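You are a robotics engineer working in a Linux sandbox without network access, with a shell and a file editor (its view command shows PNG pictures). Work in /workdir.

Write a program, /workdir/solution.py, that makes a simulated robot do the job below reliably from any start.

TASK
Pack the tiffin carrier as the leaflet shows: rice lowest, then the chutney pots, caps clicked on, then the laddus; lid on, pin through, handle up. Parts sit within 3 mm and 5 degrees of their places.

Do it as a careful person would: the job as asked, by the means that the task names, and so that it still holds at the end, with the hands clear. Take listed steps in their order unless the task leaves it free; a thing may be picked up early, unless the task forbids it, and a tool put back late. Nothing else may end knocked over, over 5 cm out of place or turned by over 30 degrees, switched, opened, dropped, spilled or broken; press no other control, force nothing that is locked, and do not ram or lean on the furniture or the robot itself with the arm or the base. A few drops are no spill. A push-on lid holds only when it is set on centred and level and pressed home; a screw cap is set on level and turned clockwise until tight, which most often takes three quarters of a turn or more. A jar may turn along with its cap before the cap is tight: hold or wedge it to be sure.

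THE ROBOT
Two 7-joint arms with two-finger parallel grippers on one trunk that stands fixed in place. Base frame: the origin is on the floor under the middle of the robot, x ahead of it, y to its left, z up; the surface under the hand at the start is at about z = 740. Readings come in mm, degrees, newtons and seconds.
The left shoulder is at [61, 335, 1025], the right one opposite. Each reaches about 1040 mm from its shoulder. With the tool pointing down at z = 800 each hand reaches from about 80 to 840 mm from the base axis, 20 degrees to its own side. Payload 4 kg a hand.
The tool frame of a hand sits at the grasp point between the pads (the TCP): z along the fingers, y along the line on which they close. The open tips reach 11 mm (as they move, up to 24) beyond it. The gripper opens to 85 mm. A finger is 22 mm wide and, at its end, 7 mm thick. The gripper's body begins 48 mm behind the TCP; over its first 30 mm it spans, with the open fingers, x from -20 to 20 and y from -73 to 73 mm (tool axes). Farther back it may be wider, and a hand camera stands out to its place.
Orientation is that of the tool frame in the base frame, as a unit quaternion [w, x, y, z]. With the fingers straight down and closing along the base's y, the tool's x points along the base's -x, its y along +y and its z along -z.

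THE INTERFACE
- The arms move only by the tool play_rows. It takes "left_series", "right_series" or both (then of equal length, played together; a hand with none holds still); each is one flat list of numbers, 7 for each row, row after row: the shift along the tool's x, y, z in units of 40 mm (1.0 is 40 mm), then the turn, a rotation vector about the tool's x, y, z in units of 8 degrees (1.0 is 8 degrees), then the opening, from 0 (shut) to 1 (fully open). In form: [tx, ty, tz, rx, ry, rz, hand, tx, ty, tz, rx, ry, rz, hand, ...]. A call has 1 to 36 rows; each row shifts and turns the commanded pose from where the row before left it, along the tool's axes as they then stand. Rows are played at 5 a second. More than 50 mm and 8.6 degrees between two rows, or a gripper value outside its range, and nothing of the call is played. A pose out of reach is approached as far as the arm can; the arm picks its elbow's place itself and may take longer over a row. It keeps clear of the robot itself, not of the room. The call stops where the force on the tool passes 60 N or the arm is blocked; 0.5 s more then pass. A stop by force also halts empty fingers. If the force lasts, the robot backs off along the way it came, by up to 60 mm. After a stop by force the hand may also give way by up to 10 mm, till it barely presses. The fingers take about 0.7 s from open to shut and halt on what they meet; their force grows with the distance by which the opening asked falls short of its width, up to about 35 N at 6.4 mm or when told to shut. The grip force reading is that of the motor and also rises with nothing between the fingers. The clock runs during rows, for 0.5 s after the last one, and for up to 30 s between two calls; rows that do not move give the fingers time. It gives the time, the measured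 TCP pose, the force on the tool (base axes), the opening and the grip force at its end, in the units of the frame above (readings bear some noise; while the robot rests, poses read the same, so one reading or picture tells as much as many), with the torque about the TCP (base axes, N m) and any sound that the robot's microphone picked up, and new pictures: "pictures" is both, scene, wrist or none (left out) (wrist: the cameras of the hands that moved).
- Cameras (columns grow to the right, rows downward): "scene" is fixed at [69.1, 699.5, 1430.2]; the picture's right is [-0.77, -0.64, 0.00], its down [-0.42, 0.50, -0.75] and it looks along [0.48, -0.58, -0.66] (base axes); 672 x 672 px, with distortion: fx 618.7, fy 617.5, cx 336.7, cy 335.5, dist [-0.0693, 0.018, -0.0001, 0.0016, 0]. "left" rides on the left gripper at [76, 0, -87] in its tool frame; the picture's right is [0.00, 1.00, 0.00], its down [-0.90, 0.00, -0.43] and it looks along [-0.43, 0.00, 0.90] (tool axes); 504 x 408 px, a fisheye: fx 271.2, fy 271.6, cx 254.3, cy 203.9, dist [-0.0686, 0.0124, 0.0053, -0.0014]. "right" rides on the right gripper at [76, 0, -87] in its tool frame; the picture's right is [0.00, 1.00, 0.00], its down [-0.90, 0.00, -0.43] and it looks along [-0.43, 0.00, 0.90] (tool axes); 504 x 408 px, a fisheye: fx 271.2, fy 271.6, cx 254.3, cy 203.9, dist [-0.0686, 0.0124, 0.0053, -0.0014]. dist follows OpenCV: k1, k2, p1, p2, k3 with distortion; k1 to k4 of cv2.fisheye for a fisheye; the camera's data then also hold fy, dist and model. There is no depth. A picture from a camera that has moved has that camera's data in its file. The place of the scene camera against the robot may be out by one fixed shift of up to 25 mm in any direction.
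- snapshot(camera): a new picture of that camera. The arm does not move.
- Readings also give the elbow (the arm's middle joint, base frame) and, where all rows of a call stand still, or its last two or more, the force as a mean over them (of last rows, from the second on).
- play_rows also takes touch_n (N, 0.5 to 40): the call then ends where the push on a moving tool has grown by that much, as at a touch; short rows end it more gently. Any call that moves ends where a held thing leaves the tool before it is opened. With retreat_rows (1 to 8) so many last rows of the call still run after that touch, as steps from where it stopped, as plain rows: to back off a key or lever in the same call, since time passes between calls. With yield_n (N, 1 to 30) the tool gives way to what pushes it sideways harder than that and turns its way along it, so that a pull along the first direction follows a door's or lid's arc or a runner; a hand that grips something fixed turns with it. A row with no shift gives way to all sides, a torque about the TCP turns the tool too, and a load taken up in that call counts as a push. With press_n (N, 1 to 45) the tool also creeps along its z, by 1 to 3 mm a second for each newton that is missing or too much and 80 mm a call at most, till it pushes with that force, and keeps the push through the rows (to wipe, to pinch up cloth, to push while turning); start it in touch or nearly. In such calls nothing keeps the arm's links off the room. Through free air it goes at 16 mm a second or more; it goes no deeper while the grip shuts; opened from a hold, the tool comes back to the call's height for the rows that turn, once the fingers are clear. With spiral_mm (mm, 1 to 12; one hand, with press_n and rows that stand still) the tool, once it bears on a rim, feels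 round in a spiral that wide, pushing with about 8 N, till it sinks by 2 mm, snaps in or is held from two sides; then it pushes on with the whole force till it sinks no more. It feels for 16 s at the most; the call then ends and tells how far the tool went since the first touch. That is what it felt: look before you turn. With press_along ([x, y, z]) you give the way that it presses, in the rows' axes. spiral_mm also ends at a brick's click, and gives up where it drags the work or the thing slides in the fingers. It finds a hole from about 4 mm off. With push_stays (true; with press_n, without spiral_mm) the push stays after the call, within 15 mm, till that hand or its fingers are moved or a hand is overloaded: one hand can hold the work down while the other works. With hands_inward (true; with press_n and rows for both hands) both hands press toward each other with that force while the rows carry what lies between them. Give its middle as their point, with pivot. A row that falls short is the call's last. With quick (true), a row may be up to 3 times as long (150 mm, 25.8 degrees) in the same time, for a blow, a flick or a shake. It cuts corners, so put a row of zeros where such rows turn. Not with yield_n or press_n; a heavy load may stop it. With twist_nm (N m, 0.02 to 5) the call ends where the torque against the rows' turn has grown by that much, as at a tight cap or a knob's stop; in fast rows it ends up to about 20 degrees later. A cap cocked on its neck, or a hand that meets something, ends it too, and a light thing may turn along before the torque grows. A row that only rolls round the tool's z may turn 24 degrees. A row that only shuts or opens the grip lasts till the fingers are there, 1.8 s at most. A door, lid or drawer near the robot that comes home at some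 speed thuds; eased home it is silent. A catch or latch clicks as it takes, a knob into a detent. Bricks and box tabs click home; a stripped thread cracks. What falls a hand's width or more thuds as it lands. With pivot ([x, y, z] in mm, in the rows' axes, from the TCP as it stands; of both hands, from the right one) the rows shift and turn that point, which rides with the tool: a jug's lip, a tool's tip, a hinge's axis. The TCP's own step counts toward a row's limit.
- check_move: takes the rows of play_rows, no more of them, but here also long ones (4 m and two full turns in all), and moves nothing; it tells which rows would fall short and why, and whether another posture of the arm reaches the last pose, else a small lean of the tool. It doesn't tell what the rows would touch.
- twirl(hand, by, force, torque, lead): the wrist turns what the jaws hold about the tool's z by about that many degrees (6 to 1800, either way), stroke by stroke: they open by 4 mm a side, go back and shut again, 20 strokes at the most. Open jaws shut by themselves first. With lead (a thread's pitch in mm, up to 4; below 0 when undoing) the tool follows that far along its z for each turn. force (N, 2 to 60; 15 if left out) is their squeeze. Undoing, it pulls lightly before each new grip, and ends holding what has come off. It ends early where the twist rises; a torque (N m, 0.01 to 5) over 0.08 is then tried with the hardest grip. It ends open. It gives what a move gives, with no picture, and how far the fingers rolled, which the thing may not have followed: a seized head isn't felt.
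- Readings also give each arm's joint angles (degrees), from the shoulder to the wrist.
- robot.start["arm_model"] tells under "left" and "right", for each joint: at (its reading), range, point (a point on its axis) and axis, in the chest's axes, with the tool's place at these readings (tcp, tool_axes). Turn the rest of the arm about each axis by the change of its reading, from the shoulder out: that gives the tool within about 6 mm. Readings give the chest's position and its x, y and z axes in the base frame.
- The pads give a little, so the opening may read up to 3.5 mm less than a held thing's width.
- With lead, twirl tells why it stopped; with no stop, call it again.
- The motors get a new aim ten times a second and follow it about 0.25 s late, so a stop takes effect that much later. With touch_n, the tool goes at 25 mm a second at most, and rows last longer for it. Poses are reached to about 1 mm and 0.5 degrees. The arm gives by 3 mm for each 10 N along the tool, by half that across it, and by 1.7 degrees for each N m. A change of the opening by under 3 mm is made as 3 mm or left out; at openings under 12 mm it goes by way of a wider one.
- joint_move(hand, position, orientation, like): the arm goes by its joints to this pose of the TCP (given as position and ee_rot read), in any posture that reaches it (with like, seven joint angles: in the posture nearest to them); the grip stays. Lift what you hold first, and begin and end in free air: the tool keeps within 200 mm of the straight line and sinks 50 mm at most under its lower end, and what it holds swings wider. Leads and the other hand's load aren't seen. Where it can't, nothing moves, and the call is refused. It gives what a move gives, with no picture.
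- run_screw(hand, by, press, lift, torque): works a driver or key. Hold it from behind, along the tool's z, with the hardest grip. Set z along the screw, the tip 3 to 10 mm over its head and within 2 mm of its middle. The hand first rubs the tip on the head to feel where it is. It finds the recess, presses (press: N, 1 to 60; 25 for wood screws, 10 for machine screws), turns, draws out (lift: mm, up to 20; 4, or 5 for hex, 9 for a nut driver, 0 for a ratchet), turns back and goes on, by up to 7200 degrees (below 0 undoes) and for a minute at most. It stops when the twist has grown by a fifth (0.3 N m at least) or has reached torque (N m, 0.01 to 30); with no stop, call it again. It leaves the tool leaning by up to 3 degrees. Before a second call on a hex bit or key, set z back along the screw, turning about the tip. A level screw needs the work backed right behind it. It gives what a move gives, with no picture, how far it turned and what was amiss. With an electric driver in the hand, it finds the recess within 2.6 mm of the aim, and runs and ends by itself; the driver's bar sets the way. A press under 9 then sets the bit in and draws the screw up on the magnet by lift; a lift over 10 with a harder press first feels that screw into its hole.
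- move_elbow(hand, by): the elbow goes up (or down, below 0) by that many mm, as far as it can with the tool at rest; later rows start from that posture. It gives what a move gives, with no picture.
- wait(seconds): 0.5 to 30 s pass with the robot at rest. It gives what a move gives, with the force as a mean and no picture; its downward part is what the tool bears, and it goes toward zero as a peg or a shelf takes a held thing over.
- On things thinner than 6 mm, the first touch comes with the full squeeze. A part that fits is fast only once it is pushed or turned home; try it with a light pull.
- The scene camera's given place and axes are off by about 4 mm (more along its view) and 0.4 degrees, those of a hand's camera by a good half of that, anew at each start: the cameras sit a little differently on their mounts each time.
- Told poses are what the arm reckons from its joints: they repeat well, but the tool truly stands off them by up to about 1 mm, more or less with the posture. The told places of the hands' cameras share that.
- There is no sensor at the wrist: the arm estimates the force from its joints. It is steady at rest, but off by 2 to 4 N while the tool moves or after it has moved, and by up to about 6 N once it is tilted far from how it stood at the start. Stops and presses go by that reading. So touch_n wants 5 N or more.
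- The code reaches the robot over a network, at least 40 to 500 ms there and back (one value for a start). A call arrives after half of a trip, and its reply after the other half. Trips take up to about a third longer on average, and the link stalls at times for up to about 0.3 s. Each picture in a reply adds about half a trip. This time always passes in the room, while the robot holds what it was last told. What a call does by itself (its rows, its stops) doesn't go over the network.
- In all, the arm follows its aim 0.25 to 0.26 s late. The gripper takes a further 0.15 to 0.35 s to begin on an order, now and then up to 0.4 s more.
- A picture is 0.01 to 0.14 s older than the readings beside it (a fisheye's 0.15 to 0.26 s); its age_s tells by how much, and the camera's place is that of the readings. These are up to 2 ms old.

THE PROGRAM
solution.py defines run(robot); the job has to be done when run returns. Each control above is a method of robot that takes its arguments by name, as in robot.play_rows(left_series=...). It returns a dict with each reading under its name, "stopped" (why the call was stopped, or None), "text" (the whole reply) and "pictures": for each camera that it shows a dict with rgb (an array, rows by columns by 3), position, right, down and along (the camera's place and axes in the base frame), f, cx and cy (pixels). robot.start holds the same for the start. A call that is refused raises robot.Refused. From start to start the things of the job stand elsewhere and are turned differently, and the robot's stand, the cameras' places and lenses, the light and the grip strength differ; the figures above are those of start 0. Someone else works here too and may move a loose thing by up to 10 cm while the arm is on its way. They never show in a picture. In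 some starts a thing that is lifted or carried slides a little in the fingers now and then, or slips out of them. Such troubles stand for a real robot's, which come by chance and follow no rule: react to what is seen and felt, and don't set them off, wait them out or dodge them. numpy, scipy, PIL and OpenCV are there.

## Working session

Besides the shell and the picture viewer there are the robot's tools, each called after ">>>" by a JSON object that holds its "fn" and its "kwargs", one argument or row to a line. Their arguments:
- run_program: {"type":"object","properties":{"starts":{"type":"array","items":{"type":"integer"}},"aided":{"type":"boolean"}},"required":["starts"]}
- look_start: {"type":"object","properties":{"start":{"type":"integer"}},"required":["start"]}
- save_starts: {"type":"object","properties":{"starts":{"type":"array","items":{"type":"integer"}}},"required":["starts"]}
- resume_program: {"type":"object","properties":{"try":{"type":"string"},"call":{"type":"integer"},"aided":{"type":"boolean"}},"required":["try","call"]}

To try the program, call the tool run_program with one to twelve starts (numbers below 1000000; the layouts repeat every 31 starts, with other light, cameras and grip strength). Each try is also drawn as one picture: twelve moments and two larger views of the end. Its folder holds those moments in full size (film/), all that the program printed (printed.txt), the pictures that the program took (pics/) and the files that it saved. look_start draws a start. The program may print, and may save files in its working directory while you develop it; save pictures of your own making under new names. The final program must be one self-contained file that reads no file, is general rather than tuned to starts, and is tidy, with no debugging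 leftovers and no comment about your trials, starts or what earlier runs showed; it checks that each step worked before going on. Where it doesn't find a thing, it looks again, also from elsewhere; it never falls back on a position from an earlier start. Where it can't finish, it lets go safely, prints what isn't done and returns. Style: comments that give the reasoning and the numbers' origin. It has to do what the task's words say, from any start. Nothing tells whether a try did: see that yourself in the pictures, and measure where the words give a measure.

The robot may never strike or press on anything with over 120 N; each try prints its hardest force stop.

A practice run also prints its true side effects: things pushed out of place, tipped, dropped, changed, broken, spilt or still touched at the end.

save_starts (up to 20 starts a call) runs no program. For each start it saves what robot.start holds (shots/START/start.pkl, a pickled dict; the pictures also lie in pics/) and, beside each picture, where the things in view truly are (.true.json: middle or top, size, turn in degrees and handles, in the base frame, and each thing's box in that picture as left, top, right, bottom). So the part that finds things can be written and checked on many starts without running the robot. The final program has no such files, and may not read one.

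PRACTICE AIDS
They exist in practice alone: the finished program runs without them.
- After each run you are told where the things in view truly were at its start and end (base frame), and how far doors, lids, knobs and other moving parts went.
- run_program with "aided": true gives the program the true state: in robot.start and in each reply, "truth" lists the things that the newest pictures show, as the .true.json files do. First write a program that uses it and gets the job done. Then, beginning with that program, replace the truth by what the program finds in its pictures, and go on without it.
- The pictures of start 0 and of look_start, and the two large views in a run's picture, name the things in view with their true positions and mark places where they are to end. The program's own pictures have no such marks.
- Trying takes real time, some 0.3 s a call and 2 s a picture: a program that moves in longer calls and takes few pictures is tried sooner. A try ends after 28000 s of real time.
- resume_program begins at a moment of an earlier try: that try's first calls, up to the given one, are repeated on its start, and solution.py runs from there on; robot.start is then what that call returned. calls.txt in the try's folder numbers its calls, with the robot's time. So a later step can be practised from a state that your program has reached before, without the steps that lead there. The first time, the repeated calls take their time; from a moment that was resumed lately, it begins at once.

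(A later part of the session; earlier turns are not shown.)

```bash
cd /workdir/dev; cat s3.py; cat dbg.py; cat sim.py
```

```text
# ----------------------------------------------------------------- cameras

# Colours as log(R/G) and log(B/G), less those of the table's green; measured on the things.
COLOURS = dict(table=(0, 0), grey=(0.29, 0.11), blue=(-0.4, 0.6), green=(-0.13, -0.6), rice=(0.4, -0.63),
               orange=(0.8, -1.2), red=(1.2, -0.2), wood=(0.68, -0.3))


class View:
    """A picture from a hand's fisheye camera, with the tool's pose and opening."""

    def __init__(self, picture, tool, width, mount, mount_error):
        self.rgb, self.tool, self.width = np.asarray(picture["rgb"]), tool, width
        u, _, vt = np.linalg.svd(np.array([picture[k] for k in ("right", "down", "along")], float).T)
        # The camera's place is counted from the tool's, so that what is seen fits the arm's readings.
        self.told = Pose(tool.out(mount), u @ vt)
        self.focal = np.array([picture["f"], picture["fy"]], float)
        self.centre = np.array([picture["cx"], picture["cy"]], float)
        self.k = np.array(picture["dist"], float)
        self.edge_maps = {}
        self.correct(mount_error)

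    def correct(self, error):
        """Puts the camera off its told pose by a shift and a turn in its own axes."""
        self.camera = self.told @ Pose(error[:3], turn(error[3:], 1))

    def lens(self, t2):
        k = self.k
        return 1 + t2 * (k[0] + t2 * (k[1] + t2 * (k[2] + t2 * k[3])))

    def project(self, points):
        q = self.camera.into(points)
        r = np.hypot(q[..., 0], q[..., 1]) + 1e-9
        t = np.minimum(np.arctan2(r, q[..., 2]), 1.5)
        return q[..., :2] * (t * self.lens(t * t) / r)[..., None] * self.focal + self.centre

    def hit(self, pixels, z):
        """Where the pixels' rays meet the level z."""
        d = (np.asarray(pixels, float) - self.centre) / self.focal
        t = bent = np.linalg.norm(d, axis=-1) + 1e-12
        for _ in range(8):
            t = bent / self.lens(t * t)
        rays = np.concatenate([d * (np.sin(t) / bent)[..., None], np.cos(t)[..., None]], -1) @ self.camera.R.T
        return self.camera.p + rays * ((z - self.camera.p[2]) / np.minimum(rays[..., 2], -1e-3))[..., None]

    def blank(self, mask, points):
        """Clears the mask where the convex body with these corners is seen."""
        cv2.fillConvexPoly(mask, cv2.convexHull(np.int32(np.round(self.project(points)))), 0)

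    @cached_property
    def shown(self):
        """1 where the picture shows the room, 0 on the hand and outside the lens's circle."""
        rows, columns = self.rgb.shape[:2]
        v, u = np.mgrid[:rows, :columns]
        mask = np.float32(np.hypot(u - columns / 2, v - rows / 2) < 0.545 * columns)
        mask[int(0.86 * rows):] = 0  # the palm
        mask[:2] = mask[:, :2] = mask[:, -2:] = 0
        corners = np.array(list(product((-1, 1), repeat=3)))
        for block in hand_blocks(round(self.width)):
            points = block[0] + corners @ block[1:]
            if points[:, 2].max() > -47:
                self.blank(mask, self.tool.out(points))
        return cv2.erode(mask, np.ones((3, 3)))

    def hide(self, points):
        """Leaves the convex body with these corners out of all that follows."""
        self.blank(self.shown, points)
        self.edge_maps.clear()

    @cached_property
    def tones(self):
        """Per pixel log(R/G), log(B/G) and log(G), less those of the table's green.

        Taking the table as the zero removes the light's and the camera's cast.
        """
        logs = np.log(cv2.GaussianBlur(self.rgb.astype(np.float32), (0, 0), 0.6) + 6)
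        tones = np.dstack([logs[..., 0] - logs[..., 1], logs[..., 2] - logs[..., 1], logs[..., 1]])
        sample = tones[(self.shown > 0) & (tones[..., 2] > 3.3)][::5]
        zero = np.array([-0.33, -0.19, 4.3])  # the table under white light
        for radius in (0.2, 0.12, 0.08, 0.08):
            near = sample[np.hypot(*(sample[:, :2] - zero[:2]).T) < radius]
            if len(near) > 200:
                zero = np.median(near, 0)
        return (tones - zero).astype(np.float32)

    @cached_property
    def shares(self):
        """For each colour, how surely (0 to 1) each pixel has it rather than another."""
        odds = {name: np.exp(-np.minimum(self.off(name) ** 2, 2) / 0.04) for name in COLOURS}
        total = sum(odds.values())
        return {name: value / total for name, value in odds.items()}

    def off(self, colour):
        u, v = COLOURS[colour]
        return np.hypot(self.tones[..., 0] - u, self.tones[..., 1] - v)

    def edges(self, colour, blur):
        """Per pixel the edge's strength (up to 1) and doubled direction, as a vector.

        Doubling makes dark-to-light and light-to-dark alike, as mirroring
        steel needs, and lets a pattern's edges cancel. With a colour, only
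        the borders of that colour count.
        """
        if (colour, blur) not in self.edge_maps:
            if blur:
                field = cv2.GaussianBlur(self.edges(colour, 0), (0, 0), blur) * np.hypot(1, blur / 1.3)
            else:
                image = self.tones
                if colour:
                    tint = np.float32(COLOURS[colour])
                    image = np.clip(image[..., :2] @ tint / (0.6 * tint @ tint), 0, 1) * 1.5
                dx, dy = (np.atleast_3d(cv2.Scharr(image, -1, *order, scale=1 / 32)) for order in ((1, 0), (0, 1)))
                field = np.dstack([(dx * dx - dy * dy).sum(2), 2 * (dx * dy).sum(2)])
                size = np.linalg.norm(field, axis=2) ** 0.5 + 1e-6
                field *= (self.shown / size / (size + 0.2))[..., None]  # the table's mottling stays under 0.05
            self.edge_maps[colour, blur] = np.float32(field)
        return self.edge_maps[colour, blur]

    def sample(self, image, points):
        return values(image, self.project(points))


def values(image, pixels):
    """The image's values at an array of pixels; 0 outside."""
    shape = pixels.shape[:-1]
    found = cv2.remap(image, np.float32(pixels).reshape(-1, shape[-1], 2), None, cv2.INTER_LINEAR)
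    return found.reshape(shape + image.shape[2:])


def level_grid(low, high, step, z):
    """Points of a level rectangle, indexed [x, y]."""
    xs, ys = (np.arange(low[i], high[i] + step / 2, step) for i in (0, 1))
    return np.stack(np.broadcast_arrays(xs[:, None], ys[None, :], z), -1)


def vertex(before, at, after):
    """Where the parabola through three samples peaks, from the middle one."""
    return np.clip(0.5 * (before - after) / np.minimum(before - 2 * at + after, -1e-9), -1, 1)


def calibrate(views):
    """Finds how a hand's camera sits off its told pose, and corrects the views.

    The table's mottling must lie at the same place from every side, so
    patches of it are matched between the views. Returns None if too few match.
    """
    step, half, reach = 1.25, 16, 9
    middle = np.mean([v.tool.p for v in views], 0)
    grid = level_grid(middle - 300, middle + 300, step, TABLE)
    maps = []
    for v in views:
        tones = v.sample(v.tones, grid)
        plain = (np.hypot(tones[..., 0], tones[..., 1]) < 0.17) & (v.sample(v.shown, grid) > 0.99)
        grain = cv2.GaussianBlur(tones[..., 2], (0, 0), 0.9) - cv2.GaussianBlur(tones[..., 2], (0, 0), 4)
        maps.append((grain, cv2.blur(np.float32(plain), (2 * half + 9,) * 2) > 0.99))
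    pairs, wide = [], half + reach
    for a, b in combinations(range(len(views)), 2):
        spots, shifted = [], []
        for i, j in product(range(wide, len(grid) - wide - 1, half), repeat=2):
            if not (maps[a][1][i, j] and maps[b][1][i, j]):
                continue
            fit = cv2.matchTemplate(maps[b][0][i - wide:i + wide + 1, j - wide:j + wide + 1],
                                    maps[a][0][i - half:i + half + 1, j - half:j + half + 1], cv2.TM_CCOEFF_NORMED)
            k, m = np.unravel_index(fit.argmax(), fit.shape)
            if fit[k, m] > 0.45 and 0 < k < 2 * reach and 0 < m < 2 * reach:
                shift = np.array([k + vertex(*fit[k - 1:k + 2, m]), m + vertex(*fit[k, m - 1:m + 2]), reach]) - reach
                spots.append(grid[i, j])
                shifted.append(grid[i, j] + step * shift)
        if len(spots) >= 8:
            pairs.append([(views[n], views[n].project(p)) for n, p in ((a, spots), (b, shifted))])
    if len(pairs) < 3:
        return None

    def misfit(x):
        for v in views:
            v.correct(x[:6])
        gaps = []
        for pair in pairs:
            # The arm's own errors make the table seem to slope a little: x[6:], in mm per m.
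            ends = [v.hit(px, TABLE + (v.hit(px, TABLE) - middle)[:, :2] @ x[6:] / 1000) for v, px in pair]
            # Gaps count in proportion to the cameras' height, or a lower camera would always fit better.
            height = np.mean([v.camera.p[2] for v, _ in pair]) - TABLE
            gaps.append((ends[0] - ends[1])[:, :2].ravel() * 350 / height * min(1, 5 / len(ends[0]) ** 0.5))
        # The mounts are out by some 2 mm and 0.25 degrees; that settles what the table leaves open.
        return np.concatenate([*gaps, x[:3] / 2, x[3:6] / 0.25, x[6:] / 1.5])

    fit = least_squares(misfit, np.zeros(8), loss="soft_l1", f_scale=0.4, bounds=(-8, 8))
    misfit(fit.x)
    return fit.x[:6]


# ---------------------------------------------------------------- outlines

def edge(points, tangents, rounding=0.0, wall=0.0):
    """An outline's rows: point, tangent, radius of the rounding about it, height of a wall under it."""
    return np.column_stack([points, tangents, np.full((len(points), 2), (rounding, wall))])


def ring(radius, z, count, **shape):
    around = np.arange(count) * 360 / count
    return edge(polar(radius, around, z), polar(1, around + 90), **shape)


def rod(points, radius):
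    along = unit(np.gradient(points, axis=0))
    return np.vstack([edge(points, along, radius), edge(points, -along, radius)])


def contour(outline, pose, camera):
    """The outline's points as seen from the camera's place, and their tangents."""
    points, tangents = pose.out(outline[:, :3]), outline[:, 3:6] @ pose.R.T
    rays = points - camera
    outward = unit(np.cross(rays, tangents))
    radius, wall = outline[:, 6:7], outline[:, 7:8]
    radius = radius / np.sqrt(np.maximum(1 - radius ** 2 / (rays ** 2).sum(1, keepdims=True), 0.1))
    up = pose.R[:, 2:]
    return points + radius * outward - wall * up.T * ((outward @ up < 0) == (rays @ up < 0)), tangents


def evidence(outline, colour, pose, views, moves=np.zeros((1, 6)), grain=0.0, hidden_too=False):
    """The summed edge strength along the outline for each move, and how many points are in view.

    A move is a shift and a turn about the pose's place; `grain` blurs by that many mm.
    """
    total, count = np.zeros(len(moves)), 0
    for v in views:
        points, tangents = contour(outline, pose, v.camera.p)
        pixels = v.project(points)
        seen = (values(v.shown, pixels) > 0.99) | hidden_too
        if not seen.any():
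            continue
        points, (x, y) = points[seen], unit(v.project(points + tangents) - pixels)[seen].T
        blur = grain * v.focal[0] / np.linalg.norm(points.mean(0) - v.camera.p)
        moved = points + moves[:, None, :3] + np.cross(np.radians(moves[:, None, 3:]), points - pose.p)
        found = v.sample(v.edges(colour, int(2 ** np.round(np.log2(blur + 1e-6)))), moved)
        total += found[..., 0] @ (y * y - x * x) - found[..., 1] @ (2 * x * y)
        count += len(points)
    return total, count


def fit_outline(outline, colour, pose, views, freedoms):
    """The pose that puts the outline on the pictures' edges, and their mean strength there.

    Each freedom is a move (see `evidence`) as large as may be needed. They
    are tried on ever finer grids; a small cost keeps what isn't seen as it was.
    """
    freedoms = np.array(freedoms, float)
    across = (41, 15, 9, 5, 5)[len(freedoms) - 1]
    grid = np.array(list(product(np.linspace(-1, 1, across), repeat=len(freedoms))))
    lever = np.radians(np.linalg.norm(outline[:, :3], axis=1).mean() / 2)
    reach = np.linalg.norm(freedoms * (1, 1, 1, lever, lever, lever), axis=1).max()
    span, gone = 1.0, np.zeros(len(freedoms))
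    while span * reach > 0.25:
        step = 2 * span / (across - 1)
        total, _ = evidence(outline, colour, pose, views, span * grid @ freedoms, 0.5 * step * reach)
        best = span * grid[np.argmax(total - ((gone + span * grid) ** 2).sum(1))]
        move = best @ freedoms
        pose, gone, span = Pose(pose.p + move[:3], turn(move[3:], 1) @ pose.R), gone + best, 1.3 * step
    total, count = evidence(outline, colour, pose, views)
    return pose, total[0] / max(count, len(outline) / 4)


def shifts(size, *axes):
    return [(*size * axis, 0, 0, 0) for axis in axes]


def turns(size, *axes):
    return [(0, 0, 0, *size * axis) for axis in axes]


# ======================= DEV ONLY
import pickle,time,traceback
np.set_printoptions(precision=1,suppress=True,linewidth=200)
_N=[0]; _J=[None]; _T0=time.time()
def _w(*a):
    with open('dev.txt','a') as f: print(f"#{_N[0]}",*a,file=f)
_call=Rig.call
def _logged(self,control,**a):
    r=_call(self,control,**a); _N[0]+=1
    with open('log.txt','a') as f:
        h=[k[:-7] for k in a if k.endswith('series')]+[a.get('hand',a.get('camera'))]
        o='left' if h[0]=='right' else 'right'
        f.write(f"#{_N[0]} {control} { {k:(v if not k.endswith('series') else len(v)//7) for k,v in a.items()} }\n"+' | '.join(l for l in r['text'].split('\n') if not l.startswith((o,'chest')) and 'elbow:' not in l and 'joints allow' not in l)+'\n')
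    if control!='snapshot':
        x=[l for l in r['text'].split('\n') if not l.startswith(('left_','right_','clock','chest')) and 'as was asked' not in l and 'joints allow' not in l and not(control=='move_elbow' and 'out of reach' in l)]
        if x: _w('TEXT',x)
    return r
Rig.call=_logged
_look=Arm.look
def _l(self):
    v=_look(self); v.tag=_N[0]; v.truth=self.rig.reading.get('truth')
    p=dict(self.rig.reading['pictures'][self.name]); j=_J[0]; c=j and j.carry
    ctx=dict(done=j.done,frame=j.scene and (j.scene.frame.pose.p,j.scene.frame.pose.R,j.scene.frame.stacked),thing=c and c.thing.name,pose=c and (c.thing.pose.p,c.thing.pose.R),
             in_hand=c and c.in_hand and (c.in_hand.p,c.in_hand.R),who=[f.name for f in traceback.extract_stack()[-5:-1]]) if j else {}
    pickle.dump(dict(pic=p,p=v.tool.p,R=v.tool.R,w=v.width,err=self.mount_error,mount=self.mount,hand=self.name,truth=v.truth,ctx=ctx),open(f'v{_N[0]:03d}.pkl','wb'))
    return v
Arm.look=_l
_NAME={'frame':'tiffin frame','tier':'tiffin tier','lid':'tiffin lid','cap':'blue pot cap','pin':'locking pin','red pot':'chutney pot','green pot':'chutney pot','white pot':'chutney pot'}
def _mid(th): return th.pose.out((91.5,0,0)) if th.name=='pin' else th.pose.out(Z*{'frame':103.5,'laddu':19,'cap':5.5}.get(th.shape,th.kind.height/2))
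def _err(th,T):
    c=_mid(th); t=min((t for t in T or [] if t['name']==_NAME.get(th.name,th.name)),key=lambda t:np.linalg.norm(t['centre']-c),default=None)
    if t is None: return '-'
    s=f"e{c-t['centre']}"
    if th.name=='frame': s+=f"/{wrap(th.pose.yaw-t['yaw']):.1f}d"
    if th.name=='pin': s+=f"/{wrap(th.pose.yaw+180-t['yaw']):.1f}d"
    elif t.get('tilt'): s+=f" tilt{t['tilt']}"
    return s
_fit=Thing.fit
def _f(self,views,fr):
    p=self.pose; ok=_fit(self,views,fr)
    if len(views)==1 and not any(f.name=='check_around' for f in traceback.extract_stack()) or (len(views)==1 and not ok):
        _w(f"  fit {self.name} h{views[0].tool.p[2]-TABLE:.0f} s{self.strength:.2f} d{self.pose.p-p.p}",_err(self,getattr(views[0],'truth',None)),'' if ok else 'FAIL')
    return ok
Thing.fit=_f
def _wrap(cls,name,after=None):
    g=getattr(cls,name)
    def h(self,*a,**k):
        rig=_J[0].rig
        if not after: _w(name,getattr(getattr(self,'thing',None),'name',''),f"t={rig.reading['clock']:.0f}")
        r=g(self,*a,**k)
        if after: _w('  '+name,after(self,a,r))
        return r
    setattr(cls,name,h)
for _n in('leave','pack','thread','nudge'): _wrap(Carry,_n)
for _n in('survey','raise_handle','put_down'): _wrap(Job,_n)
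_tk=Carry.take
def _t(self):
    R=(self.source.pose@self.hold.tool).R
    _w('take',self.thing.name,self.arm.name,self.source.pose.p[:2],f"lean{angle_between(R[:,2],-Z):.0f}",'slant'*self.source.slant,f"t={self.arm.rig.reading['clock']:.0f} real={time.time()-_T0:.0f}"); _tk(self)
Carry.take=_t
_wrap(Carry,'close',lambda s,a,r:f"w{s.arm.width} f{s.arm.read('finger_force')} off{s.in_hand.p-s.hold.tool.inverse().p}")
_wrap(Carry,'set_down',lambda s,a,r:f"{s.arm.pose.p-a[0].p} {'' if r else 'EARLY'}")
_wrap(Frame,'tipping',lambda s,a,r:f"{r:.1f} F{_J[0].active.read('force')@s.pose.R} pin {_pinrel(a[0].truth,s)}")
_wrap(Frame,'find_handle',lambda s,a,r:f"{s.raised}")
def _pinrel(T,fr):
    p=[t for t in T or [] if t['name']=='locking pin']; F=[t for t in T or [] if t['name']=='tiffin frame']
    if not p: return ''
    if F: P=standing(at_height(F[0]['centre'],TABLE),F[0]['yaw'])
    else: P=fr.pose
    return f"{P.into(p[0]['centre'])} yaw{wrap(p[0]['yaw']-P.yaw):.1f} tilt{p[0].get('tilt')} ftilt{F and F[0].get('tilt')}"
_wrap(Carry,'look',lambda s,a,r:f"load {_err(s.thing,r.truth)} w{s.arm.width} slid{difference(s.in_hand,s.taken):.1f}"+(f" head{s.head_end(r)-s.head_end(s.first)}" if s.thing.shape=='pin' else ''))
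def _packed(s,a,r):
    T=s.arm.rig.reading.get('truth') or []; F=[t for t in T if t['name']=='tiffin frame']; j=_J[0]
    if not hasattr(s,'num'): s.num=j.done
    st=STEPS[s.num]
    if not r: return f'{st.name} NOT SEEN'
    _R[s.num]=f"{st.name[:3]}~{apart(s.seen,st.place):.1f}"
    if not F: return f"seen{(s.seen-st.place)[:2]} {st.name}"
    F=standing(at_height(F[0]['centre'],TABLE),F[0]['yaw'])
    t=min((t for t in T if t['name']==_NAME.get(st.name,st.name)),key=lambda t:np.linalg.norm(t['centre']-F.out(st.place+Z*15)),default=None)
    if t is None: return 'none'
    e=F.into(t['centre'])-st.place*(st.name!='pin'); _R[s.num]=f"{st.name[:3]}{np.hypot(*e[:2]):.1f}"+(f"t{t['tilt']}" if t.get('tilt') and st.name!='pin' else '')
    return f"{s.num} seen{(s.seen-st.place)[:2]} TRUE {st.name} off{e[:2]} foot{t['foot_top_z'][0]-TABLE-st.place[2]:.1f} tilt{t.get('tilt')}"
_R={}
_wrap(Carry,'inspect',_packed)
_wrap(Job,'overview',lambda s,a,r:f"cam{s.scene.frame.pose.into(r.camera.p)} yaw{wrap(yaw_and_tilt(r.tool.R)[0]-s.scene.frame.pose.yaw):.0f} lean{angle_between(r.tool.R[:,2],-Z):.0f}")
_ji=Job.__init__
def _i(self,robot): _J[0]=self; _ji(self,robot)
Job.__init__=_i
_ti=Trouble.__init__
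def _tt(self,*a): _w('TROUBLE',[f.name for f in traceback.extract_stack()[-6:-2]],_J[0].active and f'h{_J[0].active.pose.p[2]-TABLE:.0f}',*a); Exception.__init__(self,*a)
Trouble.__init__=_tt
_run=run
def run(robot):
    try: _run(robot)
    finally: print(' '.join(_R.values()),f"real {time.time()-_T0:.0f}s")
from ld3 import *
import sys
def load_scene(run):
    f=f'/workdir/dev/cache/{run}.pkl'
    if not os.path.exists(f):
        if run<'023': vs=[v for v in getviews(globals(),run,False) if v.tool.p[2]>950]
        else: vs=[v for v in (V(run,n) for n in nums(run) if n<48) if v.tool.p[2]>1030 and v.width>80][:16]
        ok=[]
        for h in('left','right'):
            w=[v for v in vs if v.hand==h]
            if w and calibrate(w) is not None: ok+=w
        m=TableMap(ok); th=find_things(m,{k:v.count for k,v in KINDS.items()},0,FOLDED); m.rp=m.rest_posts(th); m.lp=m.leaflet_posts(); hands={v.hand for v in ok}; m.views=[]; m.levels={}
        pickle.dump((m,th,hands),open(f,'wb'))
    m,th,hands=pickle.load(open(f,'rb')); m.rest_posts=lambda t:m.rp; m.leaflet_posts=lambda:m.lp
    return m,th,hands
class FakeCarry:
    def __init__(s,job,st): s.job,s.st=job,st; st.thing.pose=st.pose
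    def d(s,st):
        R=(st.pose@st.hold.tool).R
        return f"{st.arm.name[0]}{angle_between(R[:,2],-Z):.0f}{'s' if st.slant else ''}r{s.job.scene.room(st,s.job.scene.obstacles(st.thing)):.0f}"
    def leave(s,to,upright=False):
        print(f"[{s.st.thing.name} {s.d(s.st)} {s.st.pose.p[:2].round()}>{to.pose.p[:2].round()}"+(f" by {wrap(to.pose.yaw-s.st.pose.yaw):.0f}" if s.st.thing.shape=='frame' else '')+']',end=' '); s.st.thing.pose=to.pose
class Sim(Job):
    def use(s,a): return a
    def take(s,st): return FakeCarry(s,st)
    def overview(s,*a): pass
def simulate(m,th,hands,tag):
    j=Sim(Bot); j.arms=[a for a in j.arms if a.name in hands]; j.scene=sc=Scene(m,th,j.arms,0); t0=time.time()
    for a in j.arms: a.mount=np.array([76,0,-87.]); a.travel=lambda *a,**k:None; a.look=lambda:None
    for t in th:
        if t.shape=='pin': t.locate=lambda v:True
    print(tag,len(th),end=': ')
    try:
        j.prepare(); print(f'{time.time()-t0:.0f}s',end=' ')
        while j.done<15:
            st,f=j.plan(); r=sc.room(st,sc.obstacles(st.thing))
            if r<6: print(st.thing.name[:3],f'r{r:.0f}',end=' ')
            sc.loose.remove(st.thing); sc.frame.stack(sc.frame.stacked+(st.thing.kind.radius>50)); j.done+=1
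        print('H',[a.name[0] for a,R in handle_ways(j.arms,j.scene.frame.pose)][:1],end='')
    except Trouble as e: print('TROUBLE',e,end='')
    print(f' {time.time()-t0:.0f}s',flush=True)
    return j
ALL='022_start0 025_start1 020_start2 025_start3 031_start4 025_start5 025_start6 025_start7 027_start8 031_start9 031_start10 020_start11 031_start13 031_start15 020_start17 031_start18 020_start22 027_start25 027_start26 027_start30'.split()
if __name__=='__main__':
    os.makedirs('/workdir/dev/cache',exist_ok=True)
    for run in (ALL[int(sys.argv[1])::2] if sys.argv[1] in '01' else sys.argv[1:]): simulate(*load_scene(run),run)
```

```bash
cd /workdir/dev; cat t35.py; echo ------; cat t38.py; echo ------; cat e19.py; echo ------; cat e17.py; echo -----; cat ld3.py; cat ed.py
```

```text
import pickle,numpy as np
from scipy.ndimage import gaussian_filter1d as G
out=pickle.load(open('hand_prof.pkl','rb'))
D=np.arange(-20,20.1,.5)
def pick(p,name,mode):
    if mode=='old':
        if name.endswith('pot'): return (p['rim',False]+p['in',False])/2
        return p.get(('rim',True),p['rim',False])
    if mode=='any': return p['rim',False]
    if mode=='both': return (p['rim',False]+p.get(('rim',True),p['rim',False]))/2
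    if mode=='col': return p.get(('rim',True),p['rim',False])
def est(r,mode,blur,gain,floor):
    a,b=(G(pick(p,r[3],mode),blur/.5+1e-3) for p in r[6:8])
    i0=32+np.argmax(a[32:49]); i=np.argmax(b)
    near=b[max(i0-2,0):i0+3].max()
    if b[i]<floor*a[i0] or near>gain*b[i]: return 0.
    return D[i]-D[i0]
res=[]
for mode in('old','any','both','col'):
  for blur in(0,1):
    for gain in(.5,.6,.7,.8):
      for floor in(0,.5,.6):
        e=np.array([est(r,mode,blur,gain,floor)-r[4] for r in out])
        t=np.array([r[4] for r in out])
        res.append(((np.abs(e)>2.5).sum(),(np.abs(e)>4).sum(),((np.abs(e)>2.5)&(np.abs(t)<2.2)).sum(),mode,blur,gain,floor))
for r in sorted(res)[:14]: print(r)
for cfg in [sorted(res)[0][3:],('both',1,.7,.5),('any',1,.7,.5)]:
  print(cfg)
  for r in out:
    e=est(r,*cfg)
    if abs(e-r[4])>2.5: print('  ',r[0],r[2],r[3],f'{r[4]:.1f} est {e} h{r[5]:.0f}')
------
from tl12 import *
WHAT=['green pot','red pot','white pot','cap','cap','green pot','red pot','white pot','cap','cap','cap','cap','cap','cap','cap','cap','laddu','laddu']
def setup(i):
    run,n=CASES[i]; vs,fr=case(run,n); name=WHAT[i]; T=[]
    for t in tr_things(vs):
        if t['name'] in('laddu','chutney pot','blue pot cap') and apart(t['centre'],fr.pose.p)<90: T.append(t)
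    prev=[t for t in tr_things(case(*CASES[i-1])[0])] if i and CASES[i-1][0]==run else None
    same=[t for t in T if t['name']==NAME.get(name,name)]
    new=max(same,key=lambda t:min([np.linalg.norm(np.subtract(t['centre'],o['centre'])) for o in prev or [] if o['name']==t['name']]+[99])) if prev else same[0]
    if i==4: new=min(same,key=lambda t:np.linalg.norm(fr.pose.into(t['centre'])-(32,15,101)))
    for t in T:
        if t is not new and t['name']==NAME.get(name,name):
            r=t['size'][0]/2 if t['tilt']>30 else KINDS[name].radius
            for v in vs: v.hide(np.vstack([polar(r+2,np.arange(0,360,15),z)+flat(t['centre']) for z in t['foot_top_z']]))
    return vs,fr,name,new,[]
def spots_in(fr,floor,others,name):
    g=np.vstack([level_grid((-60,-60),(60,60),4,floor+h).reshape(-1,3) for h in range(0,33,8)]); g=fr.pose.out(g[np.hypot(g[:,0],g[:,1])<58])
    for t in others:
        if t['name']==NAME.get(name,name): g=g[(np.linalg.norm(g[:,:2]-t['centre'][:2],axis=1)>31)|(g[:,2]>t['foot_top_z'][1]-3)]
    return g
if __name__=='__main__':
  for i in range(18):
    vs,fr,name,new,others=setup(i); t0=time.time()
    f=examine(name,spots_in(fr,59,others,name),vs)
    print(CASES[i][0][9:],CASES[i][1],name,'t',new['tilt'],f and f"s{f.strength:.2f} tilt{f.tilt:.0f} e{f.pose.p-new['centre']}",f'{time.time()-t0:.0f}s')
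------

def _frame_views(job,arm):
    fr=job.scene.frame; out=[job.overview(arm)]; R=out[0].tool.R
    for a in (90,210,330):
        arm.travel(arm.viewpoint(fr.pose.out(polar(55,a)),R),opening=FULL_OPENING); out.append(arm.look())
    return out

def run(robot):
    job=Job(robot); rng=np.random.default_rng(int(abs(robot.start['right_position'][0])*10))
    for arm in job.arms: arm.park()
    job.survey(); sc=job.scene; fr=sc.frame
    F={0:(637,45),1:(605,113),2:(519,59),3:(536,0),4:(564,107),5:(659,60)}
    var=min(F,key=lambda k:apart(F[k],fr.pose.p)); print('variant',var)
    job.prepare()
    def drop(h):
        stand,fitting=job.plan(); c=job.take(stand); place=fitting.place
        c.sight_frame(place.R@c.in_hand.R.T); goal=fr.pose@place@c.in_hand.inverse()
        if h is not None:
            c.arm.move(goal.moved(fitting.entry),step=30,still=2); c.lower([goal.moved(min(h,fitting.entry[2])*Z)])
        c.release(); c.rise(); sc.loose.remove(stand.thing); job.done+=1
        fr.stack(fr.stacked+(stand.thing.kind.radius>50))
        try: vs=_frame_views(job,c.arm)
        except Trouble as e: print('T',e); vs=[c.arm.look()]
        T={}
        for v in vs:
            for t in v.truth or []:
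                if t['name']==_NAME.get(stand.thing.name,stand.thing.name) and apart(t['centre'],fr.pose.p)<130: T[tuple(np.round(np.array(t['centre'])/4))]=f"{fr.pose.into(t['centre']).round()}t{t.get('tilt')}"
        print(_N[0],stand.thing.name,h,*T.values())
    def steps(n):
        while job.done<n:
            try: job.step()
            except Trouble as e:
                print('T',e); job.put_down(); job.survey(); job.take_stock()
                while job.stand_up_fallen(): job.survey(); job.take_stock()
                job.setbacks+=1
                if job.setbacks>3: raise
                return 'again'
    def upto(n):
        nonlocal sc,fr
        while steps(n): pass
        sc=job.scene; fr=sc.frame
    def droop(d):
        cl=Carry.close
        def c2(self):
            cl(self)
            if self.thing.shape=='pin' and abs(self.hold.tool.p[2]-FITTINGS[14][0].hold.tool.p[2])<.01:
                self.in_hand=self.taken=self.taken@Pose(0*X,turn(Y,-d))
        Carry.close=c2
    if var in(0,1):
        upto(2)
        for h in ((150,None,60),(None,110,150))[var]: drop(h)
        for h in (120,None): drop(h)
    elif var in(2,3):
        upto(5)
        for h in ((150,40,None),(None,80,120))[var-2]: drop(h)
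    elif var==4:
        upto(2); job.done=9
        for t in [t for t in sc.loose if t.shape in('pot','cap')]: t.name='x'
        global STEPS
        for h in (100,None,50,100): drop(h)
        job.done=8; sc.frame.stack(2); job.layer={}
        drop(40); job.done=13; drop(50)
        droop(4); job.done=14; job.layer={}; job.step()
    else:
        for h in (60,120): drop(h)
        job.done=8; job.layer={}; job.step(); job.done=13; job.step(); droop(10); job.step()
------


def run(robot):
    global strokes
    job=Job(robot)
    for arm in job.arms: arm.park()
    job.survey(); sc=job.scene; real=strokes; arm=job.rig.right
    def tr(p):
        t=min((t for t in job.rig.reading['truth']),key=lambda t:apart(t['centre'],p),default=None); return t and f"{t['name']} d{(t['centre']-p)} tilt{t.get('tilt')} yaw{t.get('yaw')}"
    made=[]
    for name,over in (('laddu',0),('cap',0),('cap',1),('white pot',0),('laddu',0),('red pot',1)):
      try:
        th=min((t for t in sc.loose if t.name==name and type(t) is Thing),key=lambda t:apart(t.pose.p,arm.shoulder))
        job.close_views(arm,th.pose.p); print('upright views',_N[0],name,th.pose.p)
        f=Fallen(name,th.pose,True); f.kind=th.kind; sc.loose[sc.loose.index(th)]=f
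        if name=='laddu': strokes=lambda t,h:[real(Fallen('laddu',t.pose),h._replace(tool=standing(0*Z,180)@h.tool))[0][::-1]] and [[standing(0*Z,180)@p for p in real(Fallen('laddu',t.pose),h._replace(tool=standing(0*Z,180)@h.tool))[0][::-1]]]
        else: strokes=lambda t,h:real(t,h)[:1+over]
        t0=time.time(); way=sc.way_upright(f); print(name,over,'plan',round(time.time()-t0,1),way and way[1].pose.p,way and round(way[1].pose.yaw))
        job.take(way[0]).leave(way[1],True)
        g=Fallen(name,standing(f.pose.p,f.pose.yaw+180),bool(over)); sc.loose[sc.loose.index(f)]=g
        vs=job.close_views(way[0].arm,g.pose.p); p=g.pose.p
        print('  ->',_N[0],len(vs),p,round(g.pose.yaw),tr(p),g.refit(vs,8),round(g.strength,2),g.pose.p-p); made.append(g)
      except Trouble as e:
        print('T',e); job.put_down()
    strokes=real
    job.use(None); [job.sweep(a,SURVEY,0) for a in job.arms[::-1]]
    _w('MADE')
    for g in made:
      try:
        way=sc.way_upright(g); job.take(way[0]).leave(way[1],True)
        th=Thing(g.name,standing(g.pose.p)); sc.loose[sc.loose.index(g)]=th
        vs=job.close_views(way[0].arm,th.pose.p); p=th.pose.p; print('up',_N[0],p,g.name,g.tilt,tr(p),th.refit(vs,8),round(th.strength,2))
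      except Trouble as e:
        print('T',g.name,e); job.put_down()
-----
from ld2 import *
import glob,os
class Bot:
    start={'chest position':[0,0,1024.5],'arm_model':{h:{'point':[[61,335*k,-128],[60,330*k,0]]} for h,k in(('left',1),('right',-1))}}
def nums(run): return sorted(int(os.path.basename(f)[1:-4]) for f in glob.glob(f'/workdir/runs/{run}/v*.pkl'))
def survey_views(run,a,b):
    vs=[V(run,n) for n in nums(run) if a<=n<=b]
    return [v for v in vs if 'sweep' in v.ctx['who']]
def rig():
    r=Rig(Bot)
    for a in r.arms: a.mount=np.array([76,0,-87.])
    return r
def sub(f,a,b,n=1):
    s=open(f).read(); assert s.count(a)>=1,(f,a); assert n==0 or s.count(a)==n,(f,a,s.count(a)); open(f,'w').write(s.replace(a,b))
def between(f,a,b,new):
    s=open(f).read(); i=s.index(a); j=s.index(b,i); open(f,'w').write(s[:i]+new+s[j:])
```

```bash
cd /workdir/dev; grep -l hand_prof *.py; cat t34.py 2>/dev/null | head -40; cat tl12.py; cat ld2.py; python3 --version
```

```text
t33.py
t34.py
t35.py
import pickle,numpy as np
import cv2
out=pickle.load(open('hand_prof.pkl','rb'))
sel=[('033_start1',336),('033_start2',294),('033_start2',427),('033_start5',401),('033_start5',551),('033_start5',85),('031_start13',153),('031_start15',574),('033_start0',167),('033_start1',597),('033_start2',546),('033_start2',588),('033_start5',200),('031_start10',177),('033_start2',205),('033_start7',297)]
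ims=[]
for r in out:
    if (r[0],r[2]) in sel or (r[2]==153 and 'white' in r[3]) or (r[2]==153 and 'pot' in r[3]):
        im=np.full((200,330,3),255,np.uint8)
        for p,th in((r[6],1),(r[7],2)):
            for (on,b),y in p.items():
                col={('rim',True):(255,0,0),('rim',False):(0,0,255),('in',False):(0,160,0),('in',True):(200,200,0)}[on,b]
                cv2.polylines(im,[np.int32(np.c_[np.arange(81)*4,160-y*200])],False,col,th)
        cv2.line(im,(160,0),(160,200),(0,0,0)); cv2.putText(im,f'{r[0][9:]}:{r[2]} {r[3]} {r[4]:.1f} h{r[5]:.0f}',(3,14),0,.5,(0,0,0)); ims.append(im)
ims+=[ims[0]*0]*(-len(ims)%4)
cv2.imwrite('/workdir/v/a.png',np.vstack([np.hstack(ims[i:i+4]) for i in range(0,len(ims),4)]))
from ld3 import *
CASES=[('032_start12',170),('032_start12',191),('032_start12',234),('032_start12',258),('032_start12',281),('032_start14',155),('032_start14',180),('032_start14',206),('032_start14',232),('032_start14',253),
('032_start16',390),('032_start16',416),('032_start16',438),('032_start19',323),('032_start19',350),('032_start19',376),('032_start20',212),('032_start20',236),('032_start21',141),('032_start21',166)]
def case(run,n):
    ns=[k for k in nums(run) if k<=n][-4:]; vs=[V(run,k) for k in ns]; p,R,st=vs[-1].ctx['frame']
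    return vs,Frame('frame',Pose(p,R),st)
def topview(v,fr,z,half=80,s=.55):
    g=level_grid((-half,-half),(half,half),s,z); im=v.sample(v.rgb[...,::-1].copy(),fr.pose.out(g)); return np.ascontiguousarray(im.transpose(1,0,2)[::-1])
if __name__=='__main__':
    ims=[]
    for run,n in CASES:
        vs,fr=case(run,n); im=np.uint8(np.clip(topview(vs[0],fr,85)*1.3,0,255)); cv2.putText(im,f'{run[9:]}:{n}',(3,14),0,.5,(0,255,255)); ims.append(im)
    cv2.imwrite('/workdir/v/a.png',np.vstack([np.hstack(ims[i:i+5]) for i in range(0,20,5)]))
from t9 import *
use(globals(),'s2.py','s5.py','s6.py')
def V(run,n):
    f=f'/workdir/runs/{run}/v{n:03d}.pkl'; v=getview(globals(),f); v.ctx=pickle.load(open(f,'rb')).get('ctx'); return v
def tfind(v,name,near):
    return min((t for t in v.truth if t['name']==NAME.get(name,name)),key=lambda t:np.linalg.norm(np.array(t['centre'])-near),default=None)
def tframe(v,stacked):
    t=tfind(v,'frame',0*Z); return Frame('frame',standing(at_height(t['centre'],TABLE),t['yaw']),stacked)
def load_of(v):
    c=v.ctx; return (Pin if c['thing']=='pin' else Thing)(c['thing'],v.tool@Pose(*c['in_hand']))
def hide(v,th):
    foot=th.underside()[:,:3]*1.05; v.hide(th.pose.out(np.vstack([foot,foot+th.kind.height*Z])))
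def show(v,things,s=2,mask=True):
    im=bgr(v,s)
    if mask: im=np.uint8(im*(0.55+0.45*cv2.resize(v.shown,None,fx=s,fy=s))[...,None])
    for th,col in zip(things,((0,0,255),(0,255,255),(255,0,255),(255,255,0))*4): dots(im,v,contour(th.outline,th.pose,v.camera.p)[0],s,col,1 if s>1.4 else 0)
    return im
Python 3.13.15
```

```bash
cd /workdir/dev; cat t33.py; python3 t35.py | head -5
```

```text
from ld3 import *
rows=pickle.load(open('hand_rows.pkl','rb'))
D=np.arange(-20,20.1,.5); moves=np.array(shifts(1,*np.outer(D,Z)))
out=[]; cache={}
def prof(v,name,pose):
    k=KINDS[name]; r={}
    ols={'rim':k.outline}
    if name.endswith('pot'): ols['in']=ring(21,20,48)
    for on,ol in ols.items():
        for b in {k.border,None}:
            t,c=evidence(ol,b,pose,[v],moves); r[on,bool(b)]=t/max(c,1)
    return r
for run,n0,n,name,dz,dt,h,ih in rows:
    if (run,n0) not in cache:
        v0=V(run,n0); n1=min(r[2] for r in rows if r[:2]==(run,n0)); ih0=Pose(*next(r[7] for r in rows if r[0]==run and r[2]==n1))
        cache={(run,n0):(prof(v0,name,v0.tool@ih0),ih0)}
    p0,ih0=cache[run,n0]; v=V(run,n)
    out.append((run,n0,n,name,dz,h,p0,prof(v,name,v.tool@ih0)))
pickle.dump(out,open('hand_prof.pkl','wb'))
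(np.int64(2), np.int64(0), np.int64(0), 'any', 1, 0.7, 0.6)
(np.int64(2), np.int64(0), np.int64(0), 'both', 0, 0.5, 0)
(np.int64(2), np.int64(0), np.int64(0), 'both', 0, 0.5, 0.5)
(np.int64(2), np.int64(0), np.int64(0), 'both', 0, 0.5, 0.6)
(np.int64(2), np.int64(0), np.int64(0), 'old', 1, 0.7, 0.5)
```

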